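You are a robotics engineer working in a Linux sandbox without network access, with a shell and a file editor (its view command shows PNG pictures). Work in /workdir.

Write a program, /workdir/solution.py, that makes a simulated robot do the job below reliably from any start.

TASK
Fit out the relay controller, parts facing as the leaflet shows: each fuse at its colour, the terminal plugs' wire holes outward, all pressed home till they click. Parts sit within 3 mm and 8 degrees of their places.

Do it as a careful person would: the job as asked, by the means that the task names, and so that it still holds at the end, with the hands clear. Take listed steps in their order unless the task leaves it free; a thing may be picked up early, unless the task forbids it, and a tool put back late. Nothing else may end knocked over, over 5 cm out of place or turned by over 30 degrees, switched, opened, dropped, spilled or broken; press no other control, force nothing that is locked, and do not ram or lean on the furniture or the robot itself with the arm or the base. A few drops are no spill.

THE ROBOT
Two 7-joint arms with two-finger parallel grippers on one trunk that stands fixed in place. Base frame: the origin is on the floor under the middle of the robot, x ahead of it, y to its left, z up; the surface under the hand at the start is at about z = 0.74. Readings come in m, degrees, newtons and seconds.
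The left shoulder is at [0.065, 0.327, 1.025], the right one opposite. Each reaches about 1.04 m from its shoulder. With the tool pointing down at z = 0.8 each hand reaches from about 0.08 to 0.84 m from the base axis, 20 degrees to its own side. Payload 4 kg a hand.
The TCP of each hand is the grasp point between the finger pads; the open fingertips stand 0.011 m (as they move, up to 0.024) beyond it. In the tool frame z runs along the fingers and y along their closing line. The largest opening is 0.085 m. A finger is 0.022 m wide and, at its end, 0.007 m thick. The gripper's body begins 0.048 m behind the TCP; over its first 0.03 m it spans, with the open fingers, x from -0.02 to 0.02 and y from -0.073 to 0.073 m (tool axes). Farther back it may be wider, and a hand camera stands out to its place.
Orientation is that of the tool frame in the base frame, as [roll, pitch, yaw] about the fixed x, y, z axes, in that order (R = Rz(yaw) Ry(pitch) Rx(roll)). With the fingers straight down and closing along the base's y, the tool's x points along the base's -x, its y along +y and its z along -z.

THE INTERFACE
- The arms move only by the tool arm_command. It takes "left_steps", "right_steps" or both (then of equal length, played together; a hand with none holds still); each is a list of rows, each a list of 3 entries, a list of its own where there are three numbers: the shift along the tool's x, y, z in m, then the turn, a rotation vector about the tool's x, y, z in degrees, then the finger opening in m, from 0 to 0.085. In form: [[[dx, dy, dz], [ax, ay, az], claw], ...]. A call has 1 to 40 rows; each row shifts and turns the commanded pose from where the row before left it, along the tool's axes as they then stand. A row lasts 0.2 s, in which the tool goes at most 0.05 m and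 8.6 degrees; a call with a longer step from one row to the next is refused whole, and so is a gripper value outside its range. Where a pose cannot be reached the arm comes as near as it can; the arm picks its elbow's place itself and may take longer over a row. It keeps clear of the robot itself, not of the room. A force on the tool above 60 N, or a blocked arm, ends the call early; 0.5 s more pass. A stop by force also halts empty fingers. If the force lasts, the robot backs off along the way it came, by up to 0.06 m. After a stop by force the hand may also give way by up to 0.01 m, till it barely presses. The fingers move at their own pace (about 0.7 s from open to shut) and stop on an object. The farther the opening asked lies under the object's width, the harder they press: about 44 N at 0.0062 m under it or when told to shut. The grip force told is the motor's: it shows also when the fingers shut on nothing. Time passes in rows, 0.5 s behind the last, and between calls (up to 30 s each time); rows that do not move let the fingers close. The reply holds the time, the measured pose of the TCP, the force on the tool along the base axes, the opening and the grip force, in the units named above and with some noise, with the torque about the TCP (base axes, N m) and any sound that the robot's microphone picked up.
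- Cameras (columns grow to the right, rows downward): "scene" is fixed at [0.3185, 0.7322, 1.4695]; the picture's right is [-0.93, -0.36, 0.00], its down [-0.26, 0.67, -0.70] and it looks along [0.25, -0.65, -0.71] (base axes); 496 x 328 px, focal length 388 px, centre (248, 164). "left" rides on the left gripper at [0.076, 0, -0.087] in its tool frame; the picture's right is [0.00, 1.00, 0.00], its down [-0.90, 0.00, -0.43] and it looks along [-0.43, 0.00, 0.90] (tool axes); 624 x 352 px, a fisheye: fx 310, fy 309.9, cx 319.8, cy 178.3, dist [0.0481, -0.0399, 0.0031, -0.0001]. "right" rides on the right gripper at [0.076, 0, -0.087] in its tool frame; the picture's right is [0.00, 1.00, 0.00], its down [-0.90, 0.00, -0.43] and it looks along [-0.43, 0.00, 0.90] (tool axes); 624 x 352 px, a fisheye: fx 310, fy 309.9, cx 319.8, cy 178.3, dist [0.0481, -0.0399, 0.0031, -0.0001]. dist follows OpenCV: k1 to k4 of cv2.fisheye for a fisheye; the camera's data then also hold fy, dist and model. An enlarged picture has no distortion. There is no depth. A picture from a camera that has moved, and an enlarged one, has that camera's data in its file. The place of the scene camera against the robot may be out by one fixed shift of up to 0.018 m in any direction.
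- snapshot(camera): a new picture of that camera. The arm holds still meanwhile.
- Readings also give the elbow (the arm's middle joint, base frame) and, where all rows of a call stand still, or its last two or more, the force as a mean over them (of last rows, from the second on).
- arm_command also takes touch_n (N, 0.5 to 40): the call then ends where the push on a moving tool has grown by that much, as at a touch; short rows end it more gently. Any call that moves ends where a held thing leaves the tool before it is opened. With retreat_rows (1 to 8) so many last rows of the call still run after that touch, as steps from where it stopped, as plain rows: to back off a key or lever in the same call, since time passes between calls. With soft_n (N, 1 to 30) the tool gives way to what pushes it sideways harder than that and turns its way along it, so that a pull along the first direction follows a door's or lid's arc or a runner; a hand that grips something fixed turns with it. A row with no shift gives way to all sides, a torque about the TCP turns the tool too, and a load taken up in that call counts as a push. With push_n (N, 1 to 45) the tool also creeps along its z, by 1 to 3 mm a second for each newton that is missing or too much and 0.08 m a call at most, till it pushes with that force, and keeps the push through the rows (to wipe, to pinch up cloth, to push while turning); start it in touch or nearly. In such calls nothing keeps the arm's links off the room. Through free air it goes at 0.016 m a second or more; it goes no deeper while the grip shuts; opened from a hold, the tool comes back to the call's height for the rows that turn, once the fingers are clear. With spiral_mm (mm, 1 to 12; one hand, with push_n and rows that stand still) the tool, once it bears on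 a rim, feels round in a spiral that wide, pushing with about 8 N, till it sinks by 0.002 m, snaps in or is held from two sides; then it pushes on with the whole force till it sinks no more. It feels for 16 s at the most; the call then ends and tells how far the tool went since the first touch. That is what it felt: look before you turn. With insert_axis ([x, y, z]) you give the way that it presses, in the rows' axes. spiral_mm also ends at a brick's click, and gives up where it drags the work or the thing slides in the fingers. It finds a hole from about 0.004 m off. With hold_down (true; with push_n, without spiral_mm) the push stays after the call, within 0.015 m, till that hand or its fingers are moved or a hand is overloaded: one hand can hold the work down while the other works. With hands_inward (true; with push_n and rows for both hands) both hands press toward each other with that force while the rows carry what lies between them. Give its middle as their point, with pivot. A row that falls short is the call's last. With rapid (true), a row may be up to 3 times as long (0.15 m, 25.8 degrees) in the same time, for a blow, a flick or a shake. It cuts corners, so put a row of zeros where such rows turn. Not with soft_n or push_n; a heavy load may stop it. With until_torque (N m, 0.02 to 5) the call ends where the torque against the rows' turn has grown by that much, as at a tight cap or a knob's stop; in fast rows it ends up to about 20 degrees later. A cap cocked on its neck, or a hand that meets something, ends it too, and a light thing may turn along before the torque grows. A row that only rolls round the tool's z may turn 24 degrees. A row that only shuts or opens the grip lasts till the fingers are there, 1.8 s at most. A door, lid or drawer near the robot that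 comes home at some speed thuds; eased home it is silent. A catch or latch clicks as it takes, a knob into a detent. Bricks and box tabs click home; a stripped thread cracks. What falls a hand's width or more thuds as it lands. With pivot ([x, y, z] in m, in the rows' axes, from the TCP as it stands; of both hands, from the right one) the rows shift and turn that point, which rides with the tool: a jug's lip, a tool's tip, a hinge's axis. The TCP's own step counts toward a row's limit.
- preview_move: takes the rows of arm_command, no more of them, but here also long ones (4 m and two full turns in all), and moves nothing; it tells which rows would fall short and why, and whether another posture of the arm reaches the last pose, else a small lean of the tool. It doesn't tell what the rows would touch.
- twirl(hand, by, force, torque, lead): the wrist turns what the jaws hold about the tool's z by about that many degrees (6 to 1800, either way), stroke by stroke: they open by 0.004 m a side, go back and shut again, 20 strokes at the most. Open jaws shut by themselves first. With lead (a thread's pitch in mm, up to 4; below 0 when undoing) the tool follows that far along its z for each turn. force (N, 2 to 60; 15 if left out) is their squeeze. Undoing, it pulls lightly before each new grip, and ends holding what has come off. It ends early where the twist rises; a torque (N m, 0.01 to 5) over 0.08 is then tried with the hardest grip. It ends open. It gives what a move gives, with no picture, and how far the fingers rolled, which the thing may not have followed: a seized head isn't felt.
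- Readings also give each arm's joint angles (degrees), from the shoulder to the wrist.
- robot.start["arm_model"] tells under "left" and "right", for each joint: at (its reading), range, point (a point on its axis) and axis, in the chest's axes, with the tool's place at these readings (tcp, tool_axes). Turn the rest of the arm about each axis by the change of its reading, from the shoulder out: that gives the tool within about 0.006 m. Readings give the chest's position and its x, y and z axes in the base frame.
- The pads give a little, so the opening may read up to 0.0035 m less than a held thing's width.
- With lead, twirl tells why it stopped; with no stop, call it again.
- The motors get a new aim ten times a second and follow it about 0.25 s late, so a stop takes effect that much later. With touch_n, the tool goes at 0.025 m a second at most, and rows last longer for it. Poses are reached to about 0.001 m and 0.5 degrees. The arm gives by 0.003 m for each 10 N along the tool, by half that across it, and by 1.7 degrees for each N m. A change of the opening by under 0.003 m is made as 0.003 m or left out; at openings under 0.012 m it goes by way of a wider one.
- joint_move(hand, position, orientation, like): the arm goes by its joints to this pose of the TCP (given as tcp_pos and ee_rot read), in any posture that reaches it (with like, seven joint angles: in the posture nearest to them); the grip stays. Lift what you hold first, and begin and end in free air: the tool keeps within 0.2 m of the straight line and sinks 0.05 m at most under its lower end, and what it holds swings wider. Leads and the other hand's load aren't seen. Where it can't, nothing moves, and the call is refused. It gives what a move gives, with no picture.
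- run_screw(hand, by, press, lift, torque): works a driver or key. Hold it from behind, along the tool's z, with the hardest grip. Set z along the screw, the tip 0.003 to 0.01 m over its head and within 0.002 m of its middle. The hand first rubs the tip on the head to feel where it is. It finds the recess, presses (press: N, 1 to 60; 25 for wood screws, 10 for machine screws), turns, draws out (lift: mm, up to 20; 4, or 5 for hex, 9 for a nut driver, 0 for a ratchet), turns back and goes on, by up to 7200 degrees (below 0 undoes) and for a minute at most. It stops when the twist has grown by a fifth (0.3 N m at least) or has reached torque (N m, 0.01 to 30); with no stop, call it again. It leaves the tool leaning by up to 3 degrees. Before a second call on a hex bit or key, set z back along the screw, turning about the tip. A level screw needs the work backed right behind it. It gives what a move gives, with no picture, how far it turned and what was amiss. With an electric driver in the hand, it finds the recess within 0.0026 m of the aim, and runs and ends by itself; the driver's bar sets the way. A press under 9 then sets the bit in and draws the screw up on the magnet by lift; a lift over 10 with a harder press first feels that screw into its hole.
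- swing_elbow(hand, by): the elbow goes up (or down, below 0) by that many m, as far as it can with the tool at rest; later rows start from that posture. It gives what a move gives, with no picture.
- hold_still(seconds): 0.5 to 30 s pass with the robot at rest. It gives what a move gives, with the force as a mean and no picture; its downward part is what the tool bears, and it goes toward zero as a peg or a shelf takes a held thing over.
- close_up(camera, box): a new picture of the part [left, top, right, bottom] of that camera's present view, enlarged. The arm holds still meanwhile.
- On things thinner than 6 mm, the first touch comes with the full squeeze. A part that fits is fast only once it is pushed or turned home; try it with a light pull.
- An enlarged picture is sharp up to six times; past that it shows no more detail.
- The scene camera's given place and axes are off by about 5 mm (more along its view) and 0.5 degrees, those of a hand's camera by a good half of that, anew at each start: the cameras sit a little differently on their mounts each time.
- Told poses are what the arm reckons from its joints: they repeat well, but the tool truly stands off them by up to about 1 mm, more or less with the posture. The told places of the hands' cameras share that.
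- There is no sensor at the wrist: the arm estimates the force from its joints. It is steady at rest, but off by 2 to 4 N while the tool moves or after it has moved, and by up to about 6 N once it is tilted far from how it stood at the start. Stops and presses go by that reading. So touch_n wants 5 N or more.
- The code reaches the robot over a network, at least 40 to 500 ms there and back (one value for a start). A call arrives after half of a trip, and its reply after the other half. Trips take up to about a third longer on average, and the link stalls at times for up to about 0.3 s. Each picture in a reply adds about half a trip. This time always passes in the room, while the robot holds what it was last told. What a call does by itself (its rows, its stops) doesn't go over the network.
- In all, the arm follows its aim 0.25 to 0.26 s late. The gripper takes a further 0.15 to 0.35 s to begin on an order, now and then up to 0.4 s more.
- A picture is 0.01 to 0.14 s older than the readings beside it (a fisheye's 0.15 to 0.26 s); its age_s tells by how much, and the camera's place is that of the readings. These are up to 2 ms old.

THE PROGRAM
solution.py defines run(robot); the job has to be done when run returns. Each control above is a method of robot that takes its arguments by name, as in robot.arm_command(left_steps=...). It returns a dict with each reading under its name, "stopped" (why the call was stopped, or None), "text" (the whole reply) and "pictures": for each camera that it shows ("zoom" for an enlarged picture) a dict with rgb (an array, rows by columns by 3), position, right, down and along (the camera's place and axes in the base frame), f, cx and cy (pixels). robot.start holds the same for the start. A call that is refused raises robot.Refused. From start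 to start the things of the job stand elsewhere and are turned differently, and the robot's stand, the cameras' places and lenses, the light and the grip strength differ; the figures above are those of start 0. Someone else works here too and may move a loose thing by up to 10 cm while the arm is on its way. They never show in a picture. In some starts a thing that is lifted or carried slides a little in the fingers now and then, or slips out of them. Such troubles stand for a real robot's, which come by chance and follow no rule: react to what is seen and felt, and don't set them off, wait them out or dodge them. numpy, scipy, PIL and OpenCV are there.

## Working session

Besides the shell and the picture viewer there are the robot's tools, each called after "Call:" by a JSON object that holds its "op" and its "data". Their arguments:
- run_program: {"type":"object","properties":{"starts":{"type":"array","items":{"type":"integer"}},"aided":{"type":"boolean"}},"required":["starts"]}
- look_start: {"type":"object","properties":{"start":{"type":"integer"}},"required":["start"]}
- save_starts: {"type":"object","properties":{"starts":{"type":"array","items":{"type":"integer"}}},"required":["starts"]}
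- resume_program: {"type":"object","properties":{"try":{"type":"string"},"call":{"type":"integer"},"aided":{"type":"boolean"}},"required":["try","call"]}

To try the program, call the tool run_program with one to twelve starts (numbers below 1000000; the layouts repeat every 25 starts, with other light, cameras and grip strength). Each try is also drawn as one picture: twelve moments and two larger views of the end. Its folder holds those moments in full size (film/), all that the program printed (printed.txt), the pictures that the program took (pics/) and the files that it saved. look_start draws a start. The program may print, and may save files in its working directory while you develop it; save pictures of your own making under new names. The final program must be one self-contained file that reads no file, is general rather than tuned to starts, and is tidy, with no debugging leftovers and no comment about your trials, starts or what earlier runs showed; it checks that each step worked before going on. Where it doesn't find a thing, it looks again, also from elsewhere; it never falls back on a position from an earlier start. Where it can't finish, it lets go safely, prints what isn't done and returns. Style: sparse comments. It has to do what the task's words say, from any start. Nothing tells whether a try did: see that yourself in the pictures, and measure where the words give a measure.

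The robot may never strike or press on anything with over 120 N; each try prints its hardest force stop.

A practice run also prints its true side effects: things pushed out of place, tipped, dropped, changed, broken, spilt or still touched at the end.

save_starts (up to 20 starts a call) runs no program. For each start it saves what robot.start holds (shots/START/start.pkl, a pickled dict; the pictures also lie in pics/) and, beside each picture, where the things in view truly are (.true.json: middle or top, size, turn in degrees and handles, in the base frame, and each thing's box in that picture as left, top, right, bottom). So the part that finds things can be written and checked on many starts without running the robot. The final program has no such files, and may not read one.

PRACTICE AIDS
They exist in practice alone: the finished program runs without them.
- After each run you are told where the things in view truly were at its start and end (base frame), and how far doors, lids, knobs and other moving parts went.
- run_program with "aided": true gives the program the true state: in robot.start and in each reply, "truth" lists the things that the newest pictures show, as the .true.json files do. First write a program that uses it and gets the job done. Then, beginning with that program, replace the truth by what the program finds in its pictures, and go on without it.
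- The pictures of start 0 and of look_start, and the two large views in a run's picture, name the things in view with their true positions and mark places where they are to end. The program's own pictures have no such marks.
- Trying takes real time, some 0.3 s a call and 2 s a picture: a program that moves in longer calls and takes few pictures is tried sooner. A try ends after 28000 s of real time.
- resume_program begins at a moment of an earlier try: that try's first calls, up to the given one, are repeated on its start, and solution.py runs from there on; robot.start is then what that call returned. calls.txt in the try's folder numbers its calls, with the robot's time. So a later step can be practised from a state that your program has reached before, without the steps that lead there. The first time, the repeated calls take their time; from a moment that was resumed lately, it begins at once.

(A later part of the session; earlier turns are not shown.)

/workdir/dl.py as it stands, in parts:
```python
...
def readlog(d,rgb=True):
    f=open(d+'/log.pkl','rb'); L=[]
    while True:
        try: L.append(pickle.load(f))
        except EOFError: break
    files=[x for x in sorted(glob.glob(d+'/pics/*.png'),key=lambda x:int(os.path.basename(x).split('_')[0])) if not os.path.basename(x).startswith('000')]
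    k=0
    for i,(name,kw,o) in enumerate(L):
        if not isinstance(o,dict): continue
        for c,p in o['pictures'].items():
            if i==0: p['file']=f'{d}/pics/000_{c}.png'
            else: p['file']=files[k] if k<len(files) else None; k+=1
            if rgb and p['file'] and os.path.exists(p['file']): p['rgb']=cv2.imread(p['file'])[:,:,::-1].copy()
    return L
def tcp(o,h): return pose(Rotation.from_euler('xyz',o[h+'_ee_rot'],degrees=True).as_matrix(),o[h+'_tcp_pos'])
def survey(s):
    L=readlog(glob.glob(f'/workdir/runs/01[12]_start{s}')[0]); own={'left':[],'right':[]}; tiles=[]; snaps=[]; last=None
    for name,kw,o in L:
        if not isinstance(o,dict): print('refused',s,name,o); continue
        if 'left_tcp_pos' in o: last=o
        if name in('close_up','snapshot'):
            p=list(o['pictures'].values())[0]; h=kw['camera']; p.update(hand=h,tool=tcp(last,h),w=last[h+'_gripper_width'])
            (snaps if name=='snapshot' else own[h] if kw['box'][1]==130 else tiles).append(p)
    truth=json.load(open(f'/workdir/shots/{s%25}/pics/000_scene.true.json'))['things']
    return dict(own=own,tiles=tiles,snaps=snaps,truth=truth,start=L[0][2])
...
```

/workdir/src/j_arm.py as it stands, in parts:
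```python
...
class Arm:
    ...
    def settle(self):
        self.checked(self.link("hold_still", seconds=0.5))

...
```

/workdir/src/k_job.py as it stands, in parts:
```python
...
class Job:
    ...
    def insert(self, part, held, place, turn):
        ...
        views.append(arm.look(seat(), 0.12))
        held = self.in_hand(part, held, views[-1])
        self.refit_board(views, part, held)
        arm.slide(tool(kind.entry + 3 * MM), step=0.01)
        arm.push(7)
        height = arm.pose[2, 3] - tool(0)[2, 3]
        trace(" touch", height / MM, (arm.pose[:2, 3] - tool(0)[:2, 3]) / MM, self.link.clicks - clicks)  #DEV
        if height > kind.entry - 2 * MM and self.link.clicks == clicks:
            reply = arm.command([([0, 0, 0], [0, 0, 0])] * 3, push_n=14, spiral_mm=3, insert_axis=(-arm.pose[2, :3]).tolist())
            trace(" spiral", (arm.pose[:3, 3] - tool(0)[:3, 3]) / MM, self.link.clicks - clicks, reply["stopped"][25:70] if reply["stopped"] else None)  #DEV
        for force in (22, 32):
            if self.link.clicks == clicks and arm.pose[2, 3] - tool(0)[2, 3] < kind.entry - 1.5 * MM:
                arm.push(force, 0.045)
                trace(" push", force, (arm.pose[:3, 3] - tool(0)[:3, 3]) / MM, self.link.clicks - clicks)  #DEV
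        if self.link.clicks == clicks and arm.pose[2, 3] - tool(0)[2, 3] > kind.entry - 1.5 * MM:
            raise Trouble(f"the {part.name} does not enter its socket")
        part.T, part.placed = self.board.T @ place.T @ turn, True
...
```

```bash
cd /workdir && sed -n '151,400p' runs/013_start1/trace.txt | cut -c1-150 | grep -v ' board '
```

```text
1407.4 survey 6 13 missing ['plug']
1407.4 TROUBLE no way to grip the blue fuse
1407.4 TROUBLE no way to grip the blue fuse
1407.4 TROUBLE no way to grip the blue fuse
1407.4 TROUBLE no way to grip the blue fuse
1407.4 plug -> seat right [ 0.4  -0.04  0.75] tilt 0 lean 0>0 cost 1.2
1433.3  locate 1.34 0.58 3.17 err [ 0.5  0.4 -0.1] tilt 0/0 yaw 90/-90.0
1437.4  locate 1.3 0.7 179.98 err [-0.   0.  -0.4] tilt 0/0 yaw -90/-90.0
1446.4  gripped 20.7 of 21.1 [-0.37  0.07 -0.5 ] [ 1.1  0.3 -1.3]
1455.4  held 0.66 [ 0.46 -0.01 -0.39] [ 0.02 -2.7  -0.02] err [-0.4 -0.3  0.3] tilt 2/0 yaw -90/-90.0
1459.5  held 0.67 [ 0.18 -0.01 -0.47] [ 0.01 -0.59 -0.02] err [-0.4 -0.3  0.2] tilt 1/2 yaw -90/-90.0
1464.0  touch 8.12 [-0.07  0.56] 0
1479.8  spiral [-0.67 -0.04  4.32] 0 and): it sank and bears again, or is held fro
1482.9  push 22 [-0.27 -0.04  0.32] 1
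1488.4  HOME 0.77 0.34 0.94 err [ 0.2 -0.3 -0.5] tilt 0/2 yaw -90/-91.0
1488.4 plug -> seat right [0.4  0.28 0.75] tilt 90 lean 70>20 cost 4.0
1501.7  locate 1.47 0.97 0.1 err [ 0.6 -2.1  0.2] tilt 90/90 yaw -70/-70.0
1505.7  locate 1.34 0.71 0.78 err [ 0.5 -1.4  0.4] tilt 90/90 yaw -71/-70.0
1514.3  gripped 20.7 of 21.1 [-0.65 -0.72  0.64] [ 1.5 -0.4  0. ]
1532.8  held 1.43 [-0.94 -0.04  0.79] [ 0.02 -0.29 -0.02] err [-0.6 -0.5  0.7] tilt 0/1 yaw -90/-90.0
1536.5  held 1.23 [-0.6   0.01  0.76] [ 0.02  0.29 -0.03] err [-1.6 -1.4 -0.9] tilt 0/1 yaw -90/-90.0
1541.3  touch 5.9 [-0.45  0.31] 0
1545.4  push 22 [-0.05  1.11 -2.1 ] 1
1550.7  HOME 0.95 20.93 0.7 err [-1.1 -1.4 -0.6] tilt 0/1 yaw -90/-90.0
1550.7 plug -> table 0 right [0.52 0.11 0.75] tilt 90 lean 50>40 cost 7.9
1567.3  locate 1.35 1.88 1.39 err [ 0.5 -0.5  0.1] tilt 90/90 yaw -10/-11.0
1571.5  locate 1.48 0.19 1.08 err [ 0.5 -0.4 -0. ] tilt 90/90 yaw -11/-11.0
1580.5  gripped 20.7 of 21.1 [ 0.56  0.51 -0.71] [ 1.9 -1.2 -3.5]
1604.2 TROUBLE no free way
1629.3 search ['plug']
1634.0 search ['plug']
1687.1 survey 6 11 missing ['plug']
1804.9 survey 6 11 missing ['plug']
1804.9 TROUBLE no way to grip the blue fuse
1804.9 TROUBLE no way to grip the blue fuse
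1804.9 TROUBLE no way to grip the blue fuse
1804.9 TROUBLE no way to grip the blue fuse
1804.9 plug -> seat right [ 0.38 -0.02  0.75] tilt 90 lean 60>30 cost 5.6
1825.1  locate 1.49 1.73 0.43 err [ 0.  -1.   0.2] tilt 90/90 yaw -11/-11.0
1829.2  locate 1.51 0.32 0.42 err [-0.2 -0.7  0.2] tilt 90/90 yaw -11/-11.0
1838.0  gripped 0.0 of 21.1 [ 0.04 -0.2  -0.21] [ 2.7 -0.1 -1.1]
1839.5 TROUBLE the fingers did not close on the plug
1861.9 plug -> table 0 left [ 0.38 -0.02  0.75] tilt 90 lean 40>50 cost 8.2
1871.3  locate -0.95 0.75 0.15 err [-20.3 -49.5   0.2] tilt 90/90 yaw -11/-12.0
1871.3  locate again 1.23 err [1.9 1.4 0.2] tilt 90/90 yaw -12/-12.0
1871.3  other plan 0.05 1.31
1881.2 plug -> seat right [0.41 0.03 0.75] tilt 90 lean 60>30 cost 5.5
1899.9  locate 1.45 2.7 0.99 err [ 1.  -1.1  0.2] tilt 90/90 yaw -11/-12.0
1903.9  locate 1.47 0.64 0.45 err [ 0.6 -0.6  0.2] tilt 90/90 yaw -12/-12.0
1912.7  gripped 20.7 of 21.1 [-0.16 -0.37 -0.28] [ 1.5 -0.3 -2.8]
1934.1  held 1.43 [-0.86  0.08  0.84] [-0.02 -6.13  0.01] err [ 0.1 -1.2  0.8] tilt 6/2 yaw -90/-90.0
1937.6  held 1.33 [-0.85  0.05  1.  ] [-0.03  4.07  0.03] err [-1.2 -1.1 -0.4] tilt 4/4 yaw -90/-90.0
1942.1  touch 5.83 [-0.3   0.46] 0
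1946.2  push 22 [ 0.5   0.56 -2.97] 1
1950.9  HOME 0.58 22.08 0.3 err [-1.  -1.3 -0.3] tilt 0/1 yaw -90/-90.0
1952.6 display module -> seat right [ 0.73 -0.34  0.75] tilt 0 lean 0>0 cost 0.8
1960.2  locate 1.48 3.65 0.17 err [-1.6 -0.1  0.2] tilt 0/0 yaw -171/-171.0
1964.2  locate 1.38 0.77 0.14 err [-0.8 -0.   0.1] tilt 0/0 yaw -171/-171.0
1973.6  gripped 47.9 of 48.0 [ 0.4  -0.09 -0.49] [ 1.1  0.7 -1.6]
1985.8  held 1.42 [0.35 0.01 0.48] [-0.16 -0.98  0.25] err [-0.4 -1.1 -0.1] tilt 1/1 yaw -90/-90.0
1989.5  held 1.44 [ 0.15  0.01 -0.11] [-0.09  0.14  0.13] err [-0.8 -1.1 -0.3] tilt 0/1 yaw -90/-90.0
1993.7  touch 6.75 [0.33 0.7 ] 0
1997.6  push 22 [0.53 1.   0.05] 1
2003.0  HOME 1.44 0.43 0.92 err [-1.  -1.8 -1.3] tilt 0/0 yaw -90/-89.0
2004.8 control module -> seat right [ 0.66 -0.26  0.75] tilt 0 lean 0>0 cost 0.8
2017.7  locate 1.58 1.0 0.44 err [0.6 0.1 0.1] tilt 0/0 yaw 74/73.0
2021.7  locate 1.38 0.9 0.47 err [-0.3  0.2 -0.1] tilt 0/0 yaw 73/73.0
2031.2  gripped 50.0 of 50.0 [-0.07 -0.15 -0.61] [ 1.1  0.3 -0.8]
2048.0  held 1.35 [-0.06  0.14  0.29] [-0.16 -0.48  0.08] err [-0.6 -0.7 -0.4] tilt 0/1 yaw -90/-90.0
2051.7  held 1.19 [-0.05  0.02  0.02] [-0.12 -0.34  0.02] err [-0.6 -1.4 -0.3] tilt 1/1 yaw -90/-90.0
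2056.3  touch 6.61 [-0.07  0.77] 0
2060.0  push 22 [ 0.23  0.97 -0.29] 1
2064.8  HOME 1.13 0.45 0.17 err [-1.1 -1.8 -1.5] tilt 0/0 yaw -90/-90.0
2066.6 radio module -> seat right [ 0.44 -0.12  0.75] tilt 0 lean 0>0 cost 1.2
2079.5  locate 1.34 0.94 0.04 err [-0.3  0.5  0.4] tilt 0/0 yaw 7/7.0
2083.8  locate 1.34 0.54 0.08 err [-0.3  0.1  0.1] tilt 0/0 yaw 7/7.0
2093.7  gripped 27.9 of 28.0 [-1.43  0.14 -0.81] [ 0.9  0.4 -1.9]
2106.2  held 0.53 [ 2.03 -0.22  1.79] [-0.08 -0.68  0.05] err [-0.6  1.5  4.7] tilt 1/5 yaw -90/-90.0
2110.2  held 0.65 [ 0.09 -0.26  0.95] [-0.05  7.21 -0.03] err [-0.5  1.7  4.4] tilt 7/6 yaw -90/-90.0
2114.3  touch 11.65 [0.67 0.06] 0
2127.8  spiral [-1.43  5.36  4.75] 1 and): it sank and bears again, or is held fro
2132.5  HOME 1.02 1.7 6.39 err [ 0.2 -2.3 -1.7] tilt 0/5 yaw -90/-90.0
2132.5 knob -> seat right [ 0.5  -0.35  0.75] tilt 0 lean 0>0 cost 1.2
2140.6  locate 1.25 4.45 0.48 err [-0.3 -2.6 -0.1] tilt 0/0 yaw -6/83.0
2140.6  other plan 0.01 74.52
2140.6 knob -> seat right [ 0.5  -0.35  0.75] tilt 0 lean 0>0 cost 1.2
2149.9  locate 1.28 1.58 2.6 err [-1.7 -2.  -0.2] tilt 0/0 yaw 147/83.0
2154.8  locate 1.13 0.6 0.51 err [-1.3 -1.5 -0.1] tilt 0/0 yaw -19/83.0
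2165.3  gripped 18.4 of 18.97 [-0.32 -0.14 -1.08] [-0.7  0.8 -1.6]
2177.4  held 1.14 [-0.07  0.    0.46] [-0.    1.88  0.  ] err [ 0.1 -1.4 -0.6] tilt 2/0 yaw 90/-167.0
2181.3  held 0.89 [-0.02  0.    0.12] [-0.   -0.43 -0.  ] err [-0.1 -1.4 -1.2] tilt 0/2 yaw 91/-167.0
2186.4  touch 0.37 [-0.36 -0.25] 0
2189.5  push 22 [-0.46  0.65 -5.73] 1
2194.7  HOME 0.34 6.18 1.38 err [ 0.1 -1.2 -0.3] tilt 0/0 yaw 90/-166.0
2196.6 relay -> table 90 right [0.66 0.04 0.75] tilt 89 lean 11>10 cost 6.7
2207.0  locate 1.06 12.7 118.36 err [ 8.2 -2.6  9.1] tilt 0/90 yaw -69/20.0
2211.2  locate 1.11 16.07 119.98 err [-3.8 -2.6 -1.7] tilt 90/90 yaw 147/20.0
2221.7  gripped 26.9 of 27.0 [-0.32 -0.33 -0.87] [ 1.1  0.8 -1.4]
2234.8  held 1.46 [2.77 0.04 1.04] [ 0.03  1.87 -0.03] err [ 0.7 -1.  -1.3] tilt 88/90 yaw -30/120.0
2241.2  down [ 0.62  0.56 -0.64]
2246.4 relay -> seat right [ 0.38 -0.16  0.75] tilt 90 lean 70>20 cost 3.3
2261.6  locate 1.64 1.18 0.88 err [-0.1 -1.7  0.4] tilt 90/90 yaw -140/150.0
2265.7  locate 1.65 0.42 0.08 err [-0.1 -1.5  0.7] tilt 90/90 yaw -116/150.0
2274.2  gripped 26.9 of 27.0 [ 0.06 -0.13  1.23] [-2.1 -0.2  4.7]
2298.3  held 1.48 [-0.8   0.05  0.37] [ 0.04  1.89 -0.05] err [-0.5  0.  -0.9] tilt 2/1 yaw 90/-90.0
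2302.0  held 1.42 [-0.26  0.12  0.3 ] [ 0.06 -0.05  0.  ] err [-0.4  0.1 -0.7] tilt 0/2 yaw 90/-90.0
2306.5  touch 5.48 [-0.03 -0.29] 0
2310.6  push 22 [ 0.17  0.21 -0.62] 1
2315.6  HOME 1.47 0.36 0.23 err [-0.8 -0.5 -0.5] tilt 0/2 yaw 90/-90.0
2315.6 relay -> seat right [0.72 0.35 0.75] tilt 90 lean 60>30 cost 3.6
2330.0  locate 1.45 0.37 0.21 err [ 0.3 -1.5  0.4] tilt 90/90 yaw 123/-128.0
2334.1  locate 1.42 0.36 0.58 err [ 0.3 -1.1  0.4] tilt 90/90 yaw -26/-128.0
2343.0  gripped 26.9 of 27.0 [-0.58  0.32  0.05] [ 1.1  0.5 -0.7]
2360.5  held 1.32 [-0.44  0.09  0.14] [-0.08  1.08  0.11] err [-0.1 -0.6 -0.2] tilt 1/0 yaw 90/-90.0
2364.2  held 1.0 [ 0.13  0.04 -0.13] [-0.03  0.02  0.04] err [-0.6 -0.3  0.2] tilt 0/1 yaw 90/-90.0
2368.8  touch 8.39 [ 0.66 -0.53] 0
2386.2  spiral [ 0.66 -2.03  1.59] 0 None
2389.8  push 22 [ 0.66 -0.53 -3.31] 1
2394.9  HOME 1.26 0.35 0.42 err [-1.   0.1 -0.4] tilt 0/1 yaw 90/-90.0
2396.8 relay -> seat right [0.74 0.24 0.75] tilt 90 lean 40>50 cost 4.3
2414.1  locate 1.41 1.9 2.18 err [1.  0.9 0.2] tilt 90/90 yaw -39/-145.0
2418.2  locate 1.45 0.54 0.5 err [ 1.4  1.  -0.1] tilt 90/90 yaw 18/-145.0
2427.2  gripped 26.9 of 27.0 [-0.22  0.15  0.05] [ 1.4  0.1 -1.1]
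2444.0  held 1.04 [ 1.55 -0.05  0.37] [-0.    0.28 -0.03] err [-0.8 -0.5 -0.6] tilt 1/0 yaw 90/-90.0
2448.0  held 1.26 [ 0.07  0.05 -0.15] [-0.    0.04  0.01] err [-0.1 -0.3 -0.7] tilt 0/1 yaw 90/-90.0
2453.1  touch 4.82 [-0.61  0.52] 0
2456.8  push 22 [-0.21  0.42 -0.48] 1
2461.7  HOME 1.72 0.55 0.23 err [ 0.1 -0.7 -0.8] tilt 0/1 yaw 90/-90.0
2480.4 relay -> table 90 left [0.82 0.22 0.75] tilt 90 lean 20>20 cost 7.3
2488.4  locate 1.58 1.51 0.23 err [-0.7  2.   0.5] tilt 90/90 yaw -110/-1.0
2493.7  locate 1.52 0.21 0.09 err [-0.6  1.9  0.3] tilt 90/90 yaw -96/-1.0
2503.8  gripped 26.9 of 27.0 [ 0.33 -0.14  0.54] [1.1 0.  1.4]
2517.4  held 1.45 [-0.17 -0.19  1.71] [-0.01  2.06 -0.03] err [ 1.3 -0.5 -1.7] tilt 88/90 yaw 29/-106.0
2523.1  down [-0.68 -0.13 -1.36]
2542.2 relay -> seat right [0.34 0.22 0.75] tilt 90 lean 70>20 cost 3.5
2554.2  locate 1.64 1.52 0.85 err [ 0.8 -1.5  0.3] tilt 90/90 yaw 113/-150.0
2558.2  locate 1.66 0.35 0.21 err [ 1.1 -1.3  0.3] tilt 90/90 yaw -52/-150.0
2567.1  gripped 26.9 of 27.0 [-0.17  0.19  0.3 ] [-0.4 -0.7  5.4]
2585.5  held 1.15 [-0.67  0.04  0.47] [-0.02  1.71  0.04] err [-0.7 -0.  -0.2] tilt 2/0 yaw 90/-90.0
2589.8  held 0.88 [ 2.42 -0.08  2.06] [-0.04  0.88  0.04] err [-0.6 -0.9  0.9] tilt 1/1 yaw 90/-90.0
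2594.4  touch 8.87 [ 0.84 -0.67] 0
2610.9  spiral [-0.66 -0.47  0.87] 1 and): it sank and bears again, or is held fro
2615.8  HOME 1.22 0.82 3.21 err [-0.2 -0.2 -0.1] tilt 0/2 yaw 90/-90.0
```

```bash
cd /workdir && cat runs/013_start3/trace.txt | cut -c1-150 | grep -v ' board '
```

```text
  63.2 survey 6 16 missing []
  87.3 red fuse -> seat left [0.58 0.23 0.75] tilt 0 lean 0>0 cost 1.6
  93.8  locate 1.31 1.38 0.18 err [-0.8  0.1  0. ] tilt 0/0 yaw 92/-90.0
  97.1  locate 1.35 1.19 1.03 err [-0.6 -0.2  1.1] tilt 0/0 yaw -89/-90.0
 104.8  gripped 5.7 of 5.3 [0.39 0.36 1.26] [-0.8 -0.4  0.8]
 111.9  held 0.86 [ 0.57 -0.08  0.43] [ 0.02  6.55 -0.02] err [-0.7  0.4  0.6] tilt 7/0 yaw -90/-90.0
 115.0  held 0.78 [-0.18  0.18  0.53] [ 0.03 -1.99 -0.02] err [-1.   0.   0.5] tilt 2/7 yaw -90/-90.0
 118.1  touch 6.95 [ 0.4  -0.44] 0
 121.7  spiral [ 0.3  -1.54  0.95] 1 nd): it sank and bears again, or is held from
 126.0  HOME 1.35 0.55 0.44 err [-0.6  0.5 -1.2] tilt 0/4 yaw -90/-90.0
 126.0 blue fuse -> seat left [0.74 0.3  0.74] tilt 90 lean 50>40 cost 6.1
 135.3  locate 1.64 1.21 0.45 err [ 0.  -0.7  0.6] tilt 90/87 yaw -110/-110.0
 138.4  locate 1.67 0.25 0.05 err [ 0.1 -0.6  0.4] tilt 90/87 yaw -110/-110.0
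 146.2  gripped 19.2 of 19.1 [0.03 0.7  0.17] [1.8 0.4 1.8]
 158.7  held 0.68 [-0.38 -0.    0.65] [ 0.07 -1.54 -0.07] err [0.8 0.5 1.1] tilt 1/3 yaw 90/90.0
 161.8  held 1.1 [ 0.13 -0.04 -0.14] [ 0.04  0.63 -0.04] err [0.5 0.2 1. ] tilt 1/2 yaw 90/90.0
 165.2  touch 5.4 [ 0.05 -0.05] 0
 182.4  spiral [-0.55  0.45  0.1 ] 0 None
 185.4  push 22 [-1.25 -0.25 -4.5 ] 1
 190.0  HOME 1.35 20.62 9.53 err [0.2 0.3 0.5] tilt 0/1 yaw 90/90.0
 191.3 yellow fuse -> table 90 left [0.62 0.16 0.74] tilt 90 lean 0>0 cost 8.8
 200.5  locate 1.54 0.32 0.24 err [-0.4  0.1  0.6] tilt 90/87 yaw -65/-65.0
 204.6  locate 1.62 0.16 1.14 err [-0.5 -0.   0.4] tilt 89/87 yaw 115/-65.0
 213.3  gripped 19.2 of 19.1 [ 0.75  0.37 -0.11] [-1.3 -0.4 -0.4]
 220.3  held 1.44 [-0.83  0.01  1.16] [-0.    1.75  0.06] err [ 0.3  0.4 -1. ] tilt 87/87 yaw 120/-61.0
 225.2  down [ 0.27 -0.86 -0.97]
 229.2 yellow fuse -> seat left [0.4  0.18 0.74] tilt 89 lean 69>20 cost 5.1
 243.8  locate 1.75 0.32 0.2 err [0.2 0.3 0.4] tilt 89/87 yaw 120/-60.0
 247.0  locate 1.72 0.45 0.48 err [0.2 0.5 0.1] tilt 89/87 yaw 119/-60.0
 254.4  gripped 18.7 of 19.1 [-0.69 -0.19 -0.66] [ 1.  -0.2  3.1]
 272.5 TROUBLE no free way
 305.6 search []
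 309.6 yellow fuse -> seat right [0.36 0.21 0.74] tilt 89 lean 69>20 cost 5.2
 319.8  locate 1.65 2.59 1.18 err [2.8 1.2 0.6] tilt 90/87 yaw -60/-60.0
 323.0  locate 1.57 0.21 1.2 err [2.9 1.1 0.5] tilt 89/87 yaw 120/-60.0
 330.1  gripped 18.7 of 19.1 [-0.    0.18 -0.92] [-1.6  0.  -0.7]
 347.8  held 1.17 [-2.07  0.18 -1.06] [-0.09 -1.32  0.06] err [-1.3  0.3 -2. ] tilt 1/1 yaw 90/-89.0
 350.9  held 1.26 [-0.33  0.04  0.33] [-0.04  0.71  0.02] err [-1.7 -0.4 -1.3] tilt 1/1 yaw 89/-90.0
 354.4  touch 6.17 [0.24 0.45] 0
 371.6  spiral [-1.06  1.05  1.47] 0 None
 375.3  push 22 [1.14 0.55 0.57] 0
 379.8 TROUBLE the part left the fingers
 393.6 search []
 393.6 yellow fuse -> seat right [ 0.57 -0.04  0.76] tilt 13 lean 13>0 cost 1.7
 409.4  locate 1.54 6.69 12.79 err [ -0.1  -0.2 -11.8] tilt 0/180 yaw 110/110.0
 409.4  other plan 0.01 91.45
 409.4 yellow fuse -> seat right [ 0.57 -0.04  0.75] tilt 0 lean 0>0 cost 3.6
 416.8  locate 1.37 1.56 0.1 err [ -0.   -1.8 -11.8] tilt 0/180 yaw 110/110.0
 420.5  locate 1.16 0.96 0.44 err [ -0.3  -0.9 -12.1] tilt 0/180 yaw 109/110.0
 428.3  gripped 18.7 of 19.1 [-1.66  0.98 -0.59] [-1.8  0.6  2.8]
 435.5  held 0.98 [-6.17  0.13  0.59] [-1.00e-02 -2.43e+01  1.00e-02] err [ -6.3   0.4 -11.7] tilt 24/179 yaw 89/91.0
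 439.0  held 0.81 [-0.4  -0.08 -0.17] [ 0.02 -9.12 -0.01] err [ -1.    0.4 -13.2] tilt 9/156 yaw 90/91.0
 444.2  touch -5.33 [0.52 0.67] 0
 446.9  push 22 [ 0.52  0.67 -5.73] 0
 450.6  push 32 [ 1.62  0.87 -7.23] 0
 454.5 yellow fuse -> seat right [ 0.55 -0.    0.76] tilt 0 lean 0>0 cost 1.1
 462.3  locate -0.42 1.58 6.3 err [26.9  0.5  9.1] tilt 6/87 yaw 90/93.0
 462.3  locate again 1.05 err [ 2.4 -3.1  9.5] tilt 125/87 yaw 74/93.0
 462.3  other plan 0.03 135.98
 462.3 yellow fuse -> table 88 right [ 0.53 -0.01  0.76] tilt 125 lean 33>42 cost 8.8
 474.2  locate 1.17 7.48 59.42 err [1.5 3.5 6.2] tilt 88/87 yaw -174/93.0
 474.2  other plan 0.01 141.97
 474.2 yellow fuse -> table 88 right [ 0.52 -0.    0.76] tilt 88 lean 2>2 cost 7.1
 487.7  locate 1.12 6.32 89.9 err [-1.1  0.8  1.1] tilt 99/87 yaw 92/93.0
 492.1  locate 1.1 5.73 150.48 err [ 4.4  1.  -0.4] tilt 51/87 yaw 92/93.0
 499.8  gripped 18.5 of 19.1 [-0.16 -0.7  -0.65] [0.4 1.6 0.3]
 562.7 TROUBLE no free way
 579.1 search []
 579.1 green fuse -> table 89 right [0.56 0.17 0.74] tilt 89 lean 1>1 cost 10.5
 591.9  locate 1.56 1.98 1.1 err [ 2.1 -0.   0.6] tilt 90/87 yaw -165/-165.0
 596.1  locate 1.58 0.44 1.14 err [ 2.1 -0.   1.1] tilt 89/87 yaw 14/-165.0
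 605.1  gripped 18.7 of 18.9 [ 0.73  0.33 -1.14] [-1.6  0.  -0.5]
 613.2  held 1.28 [-1.84  0.3   0.54] [-0.03  4.12  0.05] err [ 1.2 -0.5 -0.6] tilt 89/87 yaw -30/150.0
 618.4  down [-0.12  1.52  0.75]
 629.3 green fuse -> seat left [0.34 0.14 0.74] tilt 89 lean 69>20 cost 5.2
 634.6  locate 1.68 1.82 0.33 err [-0.8 -0.3  0.4] tilt 89/87 yaw -30/151.0
 637.7  locate 1.71 0.15 0.08 err [-0.8 -0.3  0.3] tilt 89/87 yaw -30/151.0
 644.8  gripped 18.7 of 19.1 [-0.78 -1.03  0.27] [ 1.1  0.6 -1. ]
 655.3  held 1.21 [ 0.19 -0.18  0.1 ] [ 0.01 -3.37  0.01] err [0.2 0.1 0.4] tilt 4/2 yaw -90/89.0
 658.4  held 0.51 [-0.31  0.    0.18] [ 0.07  1.08 -0.06] err [ 0.5 -0.3  0.1] tilt 1/2 yaw -90/90.0
 661.8  touch 5.99 [ 0.13 -0.58] 0
 671.7  spiral [-1.07 -0.18 -1.51] 1 nd): it sank and bears again, or is held from
 675.8  HOME 0.76 19.37 1.05 err [ 0.1  0.3 -0. ] tilt 0/1 yaw -90/90.0
 676.9 plug -> seat left [0.51 0.28 0.76] tilt 0 lean 0>0 cost 1.1
 682.8  locate 1.39 1.53 179.42 err [-0.7  0.6 -0.9] tilt 0/0 yaw -88/-90.0
 686.0  locate 1.39 1.47 3.91 err [-0.4 -0.4  0.2] tilt 4/0 yaw -90/-90.0
 693.9  gripped 13.3 of 12.5 [-0.9  -0.21 -1.15] [ 0.8 -0.4  0.3]
 701.5  held 0.95 [-0.63  0.25  0.64] [-0.02 -1.07  0.02] err [-0.9  1.3 -1.1] tilt 1/3 yaw -90/-90.0
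 704.7  held 0.65 [-0.18  0.    0.49] [-0.04  0.66  0.  ] err [-0.4  0.6 -1.8] tilt 1/2 yaw -90/-90.0
 708.4  touch 5.35 [0.52 0.06] 0
 711.7  push 22 [ 0.42 -0.04 -0.85] 1
 715.8  HOME 0.64 0.62 0.17 err [-0.7  0.3 -0.6] tilt 0/2 yaw -90/-90.0
 715.8 plug -> table 0 left [0.42 0.09 0.75] tilt 90 lean 50>40 cost 7.7
 724.5  locate 1.32 0.71 1.07 err [-0.   0.6  0.2] tilt 90/90 yaw 103/103.0
 727.9  locate 1.44 0.25 0.29 err [-0.2  0.4  0.1] tilt 90/90 yaw 103/103.0
 735.6  gripped 20.8 of 21.1 [-0.33 -0.26 -0.64] [-1.2 -1.  -1.1]
 749.5  held 1.35 [-0.25  0.02  0.26] [ 0.   -1.65 -0.  ] err [-2.8 -0.3 -0.2] tilt 1/0 yaw -90/-90.0
 754.4  down [-0.1   0.08 -0.06]
 758.7 plug -> seat left [0.4  0.18 0.75] tilt 0 lean 0>0 cost 1.0
 766.5  locate 1.5 0.52 1.02 err [-0.8  0.5 -0. ] tilt 0/0 yaw -89/-89.0
 769.9  locate 1.53 0.21 1.45 err [-0.6  0.4 -0.1] tilt 0/0 yaw -88/-89.0
 777.6  gripped 13.3 of 12.5 [-1.54 -0.63 -0.86] [0.3 1.  1.8]
 785.4  held 0.63 [-0.13  0.05  1.45] [ 0.05  2.62 -0.02] err [-0.7  0.8 -2. ] tilt 3/1 yaw -90/-90.0
 788.6  held 0.48 [-0.32  0.05  0.12] [ 0.   -0.98 -0.  ] err [-1.   1.8 -1.8] tilt 1/3 yaw -90/-90.0
 792.4  touch 5.22 [-0.17 -0.2 ] 0
 795.9  push 22 [ 0.13 -0.1  -0.98] 1
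 800.3  HOME 0.73 0.9 0.7 err [-0.5  0.5 -0.6] tilt 0/2 yaw -90/-90.0
 800.3 plug -> table 0 left [0.44 0.28 0.75] tilt 90 lean 20>70 cost 9.0
 810.5  locate 1.39 0.79 0.11 err [-0.2 -0.4  0.1] tilt 90/90 yaw -139/-138.0
 813.8  locate 1.49 0.33 0.52 err [-0.1 -0.6 -0. ] tilt 90/90 yaw -138/-138.0
 821.6  gripped 20.8 of 21.1 [-0.64  0.19  0.29] [ 1.2 -1.3  1.1]
 839.7  held 1.41 [-0.27  0.03  0.5 ] [ 0.01  0.31 -0.01] err [-0.3 -1.8 -0.7] tilt 0/0 yaw 0/0.0
 844.6  down [ 0.07 -0.96 -0.71]
 848.4 plug -> seat left [0.4  0.02 0.75] tilt 0 lean 0>0 cost 1.0
 859.7  locate 1.39 1.1 0.32 err [-0.1  1.1 -0. ] tilt 0/0 yaw -0/0.0
 862.9  locate 1.45 0.37 0.08 err [-0.1  0.7  0. ] tilt 0/0 yaw -0/0.0
 871.2  gripped 13.3 of 12.5 [-0.06 -0.32 -0.67] [-0.5 -0.8  1.2]
 890.5  held 0.48 [ 0.02 -0.06  0.4 ] [-0.11  2.42  0.04] err [-0.3 -1.3 -1. ] tilt 2/0 yaw -90/-90.0
 893.6  held 0.59 [-0.48 -0.11  1.2 ] [-0.1   2.41  0.03] err [-0.1 -1.1 -2. ] tilt 3/0 yaw -90/-90.0
 897.2  touch 5.19 [-0.03 -0.65] 0
 900.9  push 22 [ 0.07 -0.35 -1.11] 1
 905.3  HOME 0.7 1.29 5.6 err [-0.2 -0.4 -0.5] tilt 0/2 yaw -90/-90.0
 912.7 plug -> seat right [0.54 0.23 0.75] tilt 97 lean 68>30 cost 11.4
 925.1  locate 1.43 4.02 8.89 err [3.1 1.  0.2] tilt 90/90 yaw -67/-68.0
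 928.4  locate 1.34 0.22 0.18 err [3.1 0.8 0.3] tilt 90/90 yaw -68/-68.0
 936.0  gripped 20.8 of 21.1 [-0.39 -1.09 -0.1 ] [-1.8  0.9 -0.5]
 952.1  held 1.3 [-1.92  0.03 -1.75] [-0.05 -3.75  0.05] err [-0.4  0.6 -1.5] tilt 4/0 yaw -90/-90.0
 955.1  held 1.36 [-0.75 -0.    0.68] [-0.05  4.36  0.03] err [-2.   0.2 -1.7] tilt 5/4 yaw -90/-90.0
 958.5  touch 8.16 [0.22 0.46] 0
 964.5  spiral [-1.68  0.56  3.06] 0 and): it sank and bears again, or is held fro
 967.6  push 22 [-0.58  0.76  1.06] 0
 971.4  push 32 [-0.18  0.86 -0.04] 0
 975.7 plug -> seat right [ 0.51 -0.05  0.76] tilt 0 lean 0>0 cost 1.1
 984.7  locate 0.7 2.26 0.72 err [ 0.8  1.9 -5. ] tilt 0/7 yaw -90/-90.0
 984.7  locate again 0.7 err [ 0.8  1.9 -5. ] tilt 0/7 yaw -90/-90.0
 984.7 TROUBLE the plug is not where it was
1000.6 search ['plug']
1004.4 search ['plug']
1081.8 survey 6 9 missing ['plug']
1181.3 survey 6 9 missing ['plug']
1181.3 display module -> seat right [ 0.53 -0.25  0.75] tilt 0 lean 0>0 cost 0.8
1195.8  locate 1.46 1.39 0.09 err [ 0.6 -0.3  0.1] tilt 0/0 yaw -66/-65.0
1199.0  locate 1.38 0.55 0.04 err [ 0.4 -0.3 -0.4] tilt 0/0 yaw -66/-65.0
1207.0  gripped 29.9 of 30.0 [-0.53  0.61  0.22] [-1.4 -0.4  2. ]
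1215.0  held 1.35 [-0.74  0.17 -0.01] [ 0.02 -0.37  0.2 ] err [ 0.4  0.2 -1.3] tilt 0/1 yaw -90/-90.0
1217.7  held 1.3 [ 0.07 -0.   -0.05] [ 0.01 -0.25  0.05] err [ 0.5  0.3 -0.7] tilt 0/1 yaw -91/-90.0
1221.7  touch 6.87 [-0.88  0.45] 0
1225.3  push 22 [-0.68  0.55  0.87] 1
1229.7  HOME 1.0 0.43 0.07 err [ 0.3 -0.3 -1.8] tilt 0/0 yaw -90/-90.0
1230.8 control module -> seat right [ 0.66 -0.45  0.75] tilt 0 lean 0>0 cost 0.8
1241.0  locate 1.48 1.94 0.28 err [ 1.9 -0.4  0. ] tilt 0/0 yaw -90/-90.0
1244.2  locate 1.39 0.37 0.38 err [ 1.6 -0.3  0.1] tilt 0/0 yaw -91/-90.0
1252.4  gripped 49.9 of 50.0 [ 0.72 -0.36  1.22] [-0.3  1.1 -0.3]
1260.6  held 1.31 [-2.38  0.22  0.72] [-0.25 -1.19  0.31] err [ 0.8 -0.3 -2. ] tilt 1/1 yaw -91/-91.0
1263.3  held 1.26 [-0.18 -0.01  0.06] [-0.07 -0.62  0.07] err [ 0.9 -0.6 -1.9] tilt 0/1 yaw -91/-91.0
1267.1  touch 8.16 [0.44 0.18] 0
1283.1  spiral [-1.46  0.58  1.36] 1 and): it sank and bears again, or is held fro
1287.5  HOME 1.18 0.66 0.19 err [ 1.  -0.3 -2.2] tilt 0/1 yaw -90/-90.0
1288.8 radio module -> seat right [ 0.71 -0.11  0.75] tilt 0 lean 0>0 cost 1.2
1294.8  locate 1.4 1.33 0.41 err [1.2 0.2 0.4] tilt 0/0 yaw -139/-138.0
1298.0  locate 1.43 0.09 0.09 err [1.1 0.2 0.4] tilt 0/0 yaw -139/-138.0
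1305.7  gripped 28.1 of 28.0 [-0.68  0.7  -1.02] [-0.4  3.   1. ]
1314.7  held 1.07 [-1.45  0.27  0.55] [ 0.06  0.1  -0.07] err [ 0.3  0.3 -1. ] tilt 0/2 yaw -91/-91.0
1318.0  held 0.91 [-0.3  -0.01  0.53] [ 0.01 -1.15  0.  ] err [ 1.2  0.1 -1.5] tilt 1/1 yaw -90/-90.0
1321.7  touch 7.4 [-0.41 -0.19] 0
1338.7  spiral [-0.41 -1.19  3.6 ] 0 None
1341.7  push 22 [-0.41 -1.09  0.1 ] 1
1346.2  HOME 1.1 0.4 0.55 err [ 0.9  0.8 -1.6] tilt 0/1 yaw -90/-91.0
1347.4 knob -> seat right [ 0.73 -0.02  0.75] tilt 0 lean 10>10 cost 1.3
1355.8  locate 1.51 0.79 4.51 err [ 1.   0.  -0.2] tilt 0/0 yaw 173/-155.0
1359.5  locate 1.41 0.17 1.31 err [ 1.  -0.1 -0.1] tilt 0/0 yaw 175/-155.0
1367.8  gripped 18.7 of 18.97 [ 0.27 -0.51 -0.9 ] [-1.7  1.5  0.4]
1379.3  held 1.07 [-0.52 -0.01 -1.04] [ 0.01 -5.66  0.  ] err [0.7 1.8 0. ] tilt 6/0 yaw -90/-61.0
1382.3  held 0.34 [-1.27  0.07  1.08] [ 0.01  7.62 -0.  ] err [ 0.4  0.3 -0.6] tilt 8/6 yaw -90/-61.0
1385.3  touch 12.8 [0.78 0.07] 0
1392.0  spiral [-1.32 -0.33  2.7 ] 0 and): it sank and bears again, or is held fro
1394.7  push 22 [-1.12  0.27 -0.8 ] 1
1398.8  HOME 0.26 9.84 5.35 err [ 0.8  1.1 -0.8] tilt 0/0 yaw -90/-61.0
1410.3 relay -> seat left [0.62 0.33 0.75] tilt 90 lean 60>30 cost 7.3
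1415.8  locate 1.43 1.02 1.08 err [-0.8  0.1  0.3] tilt 90/90 yaw -40/77.0
1419.0  locate 1.43 0.47 0.73 err [-0.5 -0.2  0.1] tilt 90/90 yaw -128/77.0
1426.8  gripped 26.8 of 27.0 [-0.85  0.15  0.38] [ 1.  -0.4 -0.2]
1445.6  held 1.33 [-0.43  0.01  0.56] [-0.06 -2.59  0.06] err [-0.3 -1.8 -0.4] tilt 2/0 yaw -91/89.0
1448.4  held 1.32 [ 0.02  0.03 -0.11] [-0.07 -0.32  0.03] err [-0.4 -2.  -0.3] tilt 1/2 yaw -90/90.0
1451.7  touch 8.99 [0.8 0.2] 0
1460.4  spiral [ 1.   -0.2   2.69] 0 nd): it sank and bears again, or is held from
1463.6  push 22 [ 0.9  -0.1  -1.51] 1
1468.0  HOME 1.56 1.28 1.46 err [-0.4 -0.2 -0.5] tilt 0/2 yaw -90/90.0
1476.1 relay -> seat right [0.71 0.11 0.75] tilt 90 lean 60>30 cost 3.9
1492.5  locate 1.54 1.48 2.6 err [0.8 2.  0.4] tilt 90/90 yaw 145/-106.0
1495.7  locate 1.46 0.21 0.09 err [0.8 1.9 0.5] tilt 90/90 yaw 172/-106.0
1502.9  gripped 26.8 of 27.0 [-0.58 -1.07  0.23] [-0.8 -1.7  1.7]
1521.3  held 1.36 [-1.44  0.11 -1.63] [-0.05  1.53  0.1 ] err [ 0.   0.7 -1.1] tilt 2/1 yaw 90/-89.0
1524.6  held 0.98 [-0.13  0.13  0.11] [-0.05  0.02  0.08] err [-0.4  0.4 -1.2] tilt 0/2 yaw 90/-90.0
1552.1 search ['plug']
1556.1 search ['plug']
1632.3 survey 6 4 missing ['plug']
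1730.1 survey 6 4 missing ['plug']
1730.1 relay -> seat right [0.4  0.06 0.76] tilt 0 lean 0>0 cost 0.8
1744.5  locate 1.27 2.36 1.65 err [ 1.3 -0.1 -0.1] tilt 0/0 yaw -90/-90.0
1747.8  locate 1.25 0.44 0.09 err [ 1.1 -0.1 -0.5] tilt 0/0 yaw -91/-90.0
1755.2  gripped 27.3 of 27.0 [-0.39  0.27 -0.28] [-0.5  1.5  1. ]
1763.2  held 1.05 [-1.8   0.14  2.13] [-0.04  2.95  0.08] err [ 0.7  1.2 -2.6] tilt 3/0 yaw -90/-90.0
1766.5  held 1.07 [-0.04  0.09 -0.02] [-0.04 -0.04  0.08] err [ 0.3  1.6 -2.8] tilt 0/2 yaw -91/-91.0
1770.6  touch 4.85 [-0.9   1.01] 0
1774.6  push 22 [-0.5   1.31 -1.55] 1
1778.7  HOME 1.52 0.52 0.29 err [ 0.4  0.7 -1.2] tilt 0/3 yaw -90/-90.0
1787.9 relay -> table 90 left [0.79 0.26 0.75] tilt 90 lean 10>10 cost 7.3
1803.5  locate 1.36 0.74 0.53 err [0.5 0.6 0.4] tilt 90/90 yaw -158/-67.0
1808.3  locate 1.44 0.17 0.41 err [0.3 0.5 0.3] tilt 90/90 yaw -138/-67.0
1817.3  gripped 26.8 of 27.0 [-0.6   0.02  0.5 ] [ 1.  -0.5  1. ]
1826.5  held 1.23 [-1.14 -0.02  0.82] [-0.02  0.21 -0.03] err [-0.1 -1.7 -1.3] tilt 91/90 yaw -110/-123.0
1831.9  down [-0.53 -0.59 -0.76]
1835.8 relay -> seat left [0.4  0.14 0.75] tilt 90 lean 70>20 cost 3.5
1843.5  locate 1.59 0.74 0.77 err [-0.4  0.6  0.3] tilt 90/90 yaw 157/-90.0
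1846.7  locate 1.67 0.34 0.58 err [-0.4  0.6 -0. ] tilt 90/90 yaw 7/-90.0
1854.0  gripped 26.8 of 27.0 [0.38 0.26 0.51] [-0.7 -1.2  2.3]
1870.5  held 1.24 [-0.5  -0.03  0.06] [ 0.02  2.07 -0.  ] err [-0.3  2.  -0.5] tilt 2/0 yaw 90/-90.0
1873.7  held 0.95 [ 0.37  0.   -0.54] [ 0.02 -0.26  0.01] err [-0.6  1.6 -0.8] tilt 0/2 yaw 90/-90.0
1877.5  touch 8.89 [0.44 0.31] 0
1888.0  spiral [ 1.44 -2.09  2.59] 0 nd): it sank and bears again, or is held from
1891.2  push 22 [ 1.44 -1.99  0.39] 0
1895.1  push 32 [ 1.34 -1.99  0.39] 0
1903.4 relay -> seat left [ 0.6  -0.    0.77] tilt 0 lean 0>0 cost 0.9
1908.8  locate 1.43 1.49 0.25 err [-0.3  0.3 -1.7] tilt 0/4 yaw -90/-90.0
1912.4  locate 1.48 1.15 2.67 err [-0.1  0.3 -0.6] tilt 3/4 yaw -90/-90.0
1920.5  gripped 26.8 of 27.0 [-0.84 -0.91  1.  ] [ 2.5 -0.3  1.4]
1927.3  held 0.78 [-0.61  0.04  1.14] [-0.01  0.8   0.02] err [-0.8  1.5 -1.6] tilt 1/1 yaw -90/-90.0
1930.5  held 1.12 [ 0.66  0.16 -0.63] [ 0.07 -3.42  0.06] err [-0.6  0.2 -0.9] tilt 3/2 yaw -90/-90.0
1934.1  touch 8.24 [ 0.06 -0.11] 0
1951.4  spiral [0.76 0.49 2.44] 0 None
1954.8  push 22 [0.46 0.29 0.04] 1
1958.9  HOME 1.65 0.73 0.49 err [-0.7  0.3 -0.9] tilt 0/1 yaw -90/-90.0
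1958.9 relay -> table 90 left [0.79 0.18 0.75] tilt 90 lean 10>10 cost 6.9
1974.0  locate 1.48 0.62 1.05 err [-0.  -0.1  0.4] tilt 90/90 yaw -8/40.0
1978.2  locate 1.56 0.39 0.07 err [ 0.2 -0.1  0.1] tilt 90/90 yaw 42/40.0
1988.4  gripped 40.0 of 40.0 [-0.42 -0.55  0.13] [-0.4 -0.3 -0.1]
2001.2  held 1.58 [-0.75 -0.02  1.23] [ 0.03  0.5  -0.09] err [-1.6  1.5 -1.3] tilt 90/90 yaw -28/-147.0
2006.1  down [ 0.61 -0.26 -1.31]
2010.1 relay -> seat left [0.4  0.18 0.75] tilt 90 lean 70>20 cost 3.5
2024.9  locate 1.46 2.32 1.95 err [ 0.9 -0.3  0.4] tilt 90/90 yaw -177/-150.0
2028.1  locate 1.61 0.41 2.57 err [ 0.9 -0.2  0.1] tilt 90/90 yaw -45/-150.0
2035.7  gripped 26.8 of 27.0 [-0.07 -0.94  1.09] [ 3.9 -0.2  4.3]
2056.7  held 1.42 [-0.6   0.32  0.34] [ 0.02 -2.08  0.08] err [-0.4 -2.  -0.6] tilt 2/1 yaw -90/90.0
2059.5  held 1.45 [ 0.03  0.01 -0.2 ] [ 0.08 -0.21  0.01] err [-0.6 -1.7 -0.6] tilt 0/2 yaw -90/90.0
2062.7  touch 8.6 [0.43 0.31] 0
2066.2  spiral [ 0.53 -0.49  3.4 ] 0 nd): it sank and bears again, or is held from
2069.5  push 22 [ 0.73 -0.39 -0.7 ] 1
2073.7  HOME 1.51 0.41 0.47 err [-0.5 -0.7 -0.7] tilt 0/1 yaw -90/90.0
```

```bash
cd /workdir && cat > lg.py <<'E'
import sys
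exec(open('/workdir/dl.py').read())
d=glob.glob(f'/workdir/runs/{sys.argv[1]}')[0]; t0,t1=map(float,sys.argv[2:4]); name=sys.argv[4] if len(sys.argv)>4 else None
L=readlog(d,False); t=0; side='left'
for i,(n,k,o) in enumerate(L):
    if isinstance(o,dict): t=o.get('time',t)
    if not t0<=t<=t1: continue
    side=k.get('hand') or k.get('camera') or ('left' if 'left_steps' in k else 'right' if 'right_steps' in k else side)
    opt={a:b for a,b in k.items() if a in('touch_n','push_n','spiral_mm','soft_n')}
    rows=k.get(side+'_steps'); 
    if not isinstance(o,dict): print(i,n,'REFUSED',o[:230]); continue
    s=f"{i} {t:.1f} {n[:6]} {side[0]} {opt or ''}"
    if rows: s+=f" n{len(rows)} c{rows[-1][2]*1000:.0f}"
    if side+'_tcp_pos' in o and n not in('close_up',): s+=f" p{np.round(np.array(o[side+'_tcp_pos'])*1000,1)} r{np.array(o[side+'_ee_rot'])} F{np.array(o[side+'_force'])} w{o[side+'_gripper_width']*1000:.1f}"
    if o.get('heard'): s+=f" HEARD {o['heard']}"
    if o.get('stopped'): s+=' ST '+o['stopped'][:int(os.environ.get('W',50))]
    if 'spiral_mm' in k: s+=' TXT '+o['text'][:400].replace('\n',' ')
    if o['pictures']: s+=' '+','.join(os.path.basename(p['file'] or '') for p in o['pictures'].values())
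    if name and o.get('truth') and o['pictures']:
        s+=' '+' '.join(f"{np.array(x['centre'])*1000} y{x['yaw']} t{x['tilt']}" for x in o['truth'] if name in x['name'])
    if n!='hold_still': print(s)
E
python3 lg.py 013_start1 126 222 "red fuse" | cut -c1-420
```

```text
64 126.2 close_ r  079_zoom.png [551.  29. 843.] y90.0 t3
66 128.1 close_ r  082_zoom.png [551.  29. 843.] y90.0 t3
67 130.7 arm_co r  n4 c0 p[534.1  28.2 804.2] r[-179.9   23.4 -179.8] F[-0.2  0.6 -0.7] w19.0
69 132.1 close_ r  085_zoom.png [551.  29. 783.] y90.0 t4
70 134.2 arm_co r  n1 c0 p[533.4  27.8 794.8] r[ 179.6   24.6 -180. ] F[ 0.2 -0.6 -0.7] w19.0
71 136.4 arm_co r {'touch_n': 7} n24 c0 p[533.2  27.8 791.2] r[179.6  24.8 179.8] F[0.  0.6 1. ] w19.0 ST stopped in row 6 (right hand): the force on the to
72 153.9 arm_co r {'push_n': 14, 'spiral_mm': 3} n3 c0 p[533.8  27.  785.7] r[177.7  25.3 178.4] F[-0.4  0.6  7.2] w19.0 TXT time: 153.9 left_tcp_pos: [0.2994, 0.4702, 1.0202] left_ee_rot: [-179.9, 0.0, -180.0] left_force: [1.5, -1.7, 1.3] left_mean force: [0.58, -1.82, 1.04] left_ft_torque: [0.19, 0.18, -0.06] left_gripper_width: 0.0853 left_finger_force: 0.1 left_joint angles: [-96.1, 42.5, -112.0, 112.1, 38.7, 87.
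73 157.4 arm_co r {'touch_n': 22} n31 c0 p[535.   27.  783.1] r[177.8  26.  177.9] F[ 1.8  2.4 -2.3] w18.7 ST stopped in row 13 (right hand): the force on the t
74 161.5 arm_co r {'touch_n': 32} n31 c0 p[535.2  26.6 784.1] r[177.6  26.  177.8] F[1.1 2.2 0.4] w18.7 ST stopped in row 16 (right hand): the force on the t
75 162.9 arm_co r  n1 c25 p[533.3  25.2 782.7] r[178.2  25.1 178. ] F[ 0.4  1.2 -2.1] w25.2
76 165.0 arm_co r  n6 c25 p[515.9  24.  849. ] r[178.1  25.1 178.1] F[ 0.7  0.3 -1.2] w25.2
77 166.0 arm_co r  n1 c25 p[516.2  23.7 864.4] r[178.1  25.1 178.1] F[-1.3  0.6 -1.2] w25.2
78 168.1 arm_co r  n1 c85 p[516.2  23.8 864.4] r[178.1  25.1 178.1] F[-1.4  0.7 -1.1] w85.3
79 171.3 joint_ r  p[590.4  28.3 924.4] r[-179.9   -0.1   90.2] F[ 0.2  0.7 -1.5] w85.3
81 172.7 close_ r  101_zoom.png [550.  27. 768.] y90.0 t3
82 175.6 arm_co r  n5 c85 p[549.8  23.8 859.9] r[-179.9    0.1   89.4] F[ 1.   1.  -1.9] w85.3
84 176.9 close_ r  104_zoom.png [550.  27. 768.] y90.0 t3
85 179.8 arm_co r  n1 c15 p[549.7  24.  860.3] r[-179.9    0.    89.4] F[ 0.9  1.  -2.1] w14.3
86 180.9 arm_co r  n1 c15 p[549.8  24.7 860.9] r[-179.9    0.    88.9] F[ 0.6  0.7 -1.3] w14.3
87 184.6 arm_co r {'touch_n': 8} n14 c15 p[550.2  24.9 790.8] r[179.8   0.   88.9] F[ 0.9  0.4 -1.1] w14.3
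88 186.0 arm_co r  n1 c0 p[549.9  24.7 790.6] r[179.8   0.   89. ] F[ 0.4  0.1 -0.8] w5.4
89 187.8 arm_co r {'touch_n': 15} n5 c0 p[550.4  25.5 805.6] r[179.8   0.   88.9] F[ 0.6  0.6 -2.1] w5.1
90 189.5 arm_co r  n4 c0 p[549.   23.8 886. ] r[179.8   0.   88.8] F[ 0.7  1.3 -1. ] w5.1
91 190.7 joint_ r  p[550.2  26.  867.8] r[179.8   0.   89.9] F[ 0.7  1.3 -1.5] w5.1
93 192.0 close_ r  114_zoom.png [550.  29. 846.] y90.0 t2
95 194.0 close_ r  116_zoom.png [551.  29. 846.] y90.0 t2
96 196.4 arm_co r  n4 c0 p[550.6  27.3 807.6] r[-179.5    1.1   90.2] F[ 0.8  1.  -1.4] w5.1
98 197.8 close_ r  120_zoom.png [551.  29. 786.] y90.0 t2
99 199.8 arm_co r  n1 c0 p[550.9  27.5 799.3] r[179.7   4.3  90.2] F[-0.8  0.9 -0.8] w5.1
100 202.3 arm_co r {'touch_n': 7} n24 c0 p[550.   28.  792.8] r[179.7   4.3  90.2] F[0.  0.6 0.4] w5.1 ST stopped in row 8 (right hand): the force on the to
101 205.4 arm_co r {'touch_n': 22} n31 c0 p[550.2  27.8 792.7] r[179.7   4.3  90.2] F[-1.7 -0.1  1.2] w5.1 ST stopped in row 12 (right hand): the force on the t
102 210.6 arm_co r {'touch_n': 32} n31 c0 p[550.2  28.5 785.8] r[179.7   4.1  90.4] F[-1.9  0.9  2.7] w5.1 ST stopped in row 21 (right hand): the force on the t
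103 212.0 arm_co r  n1 c11 p[550.4  27.  784.7] r[-179.9    4.5   90.4] F[-0.5  0.9 -0.8] w10.9
104 214.1 arm_co r  n6 c11 p[549.9  30.9 855.4] r[179.9   4.3  90.4] F[ 0.   0.8 -1.2] w10.9
105 216.3 arm_co r  n1 c85 p[550.   30.9 855.3] r[179.9   4.4  90.4] F[ 0.1  0.9 -0.8] w84.7
106 217.9 joint_ r  p[591.1  26.9 924.7] r[180.    0.1  90.1] F[ 0.4  0.3 -0.3] w84.7
108 219.2 close_ r  132_zoom.png [570.  38. 755.] y103.0 t87
```

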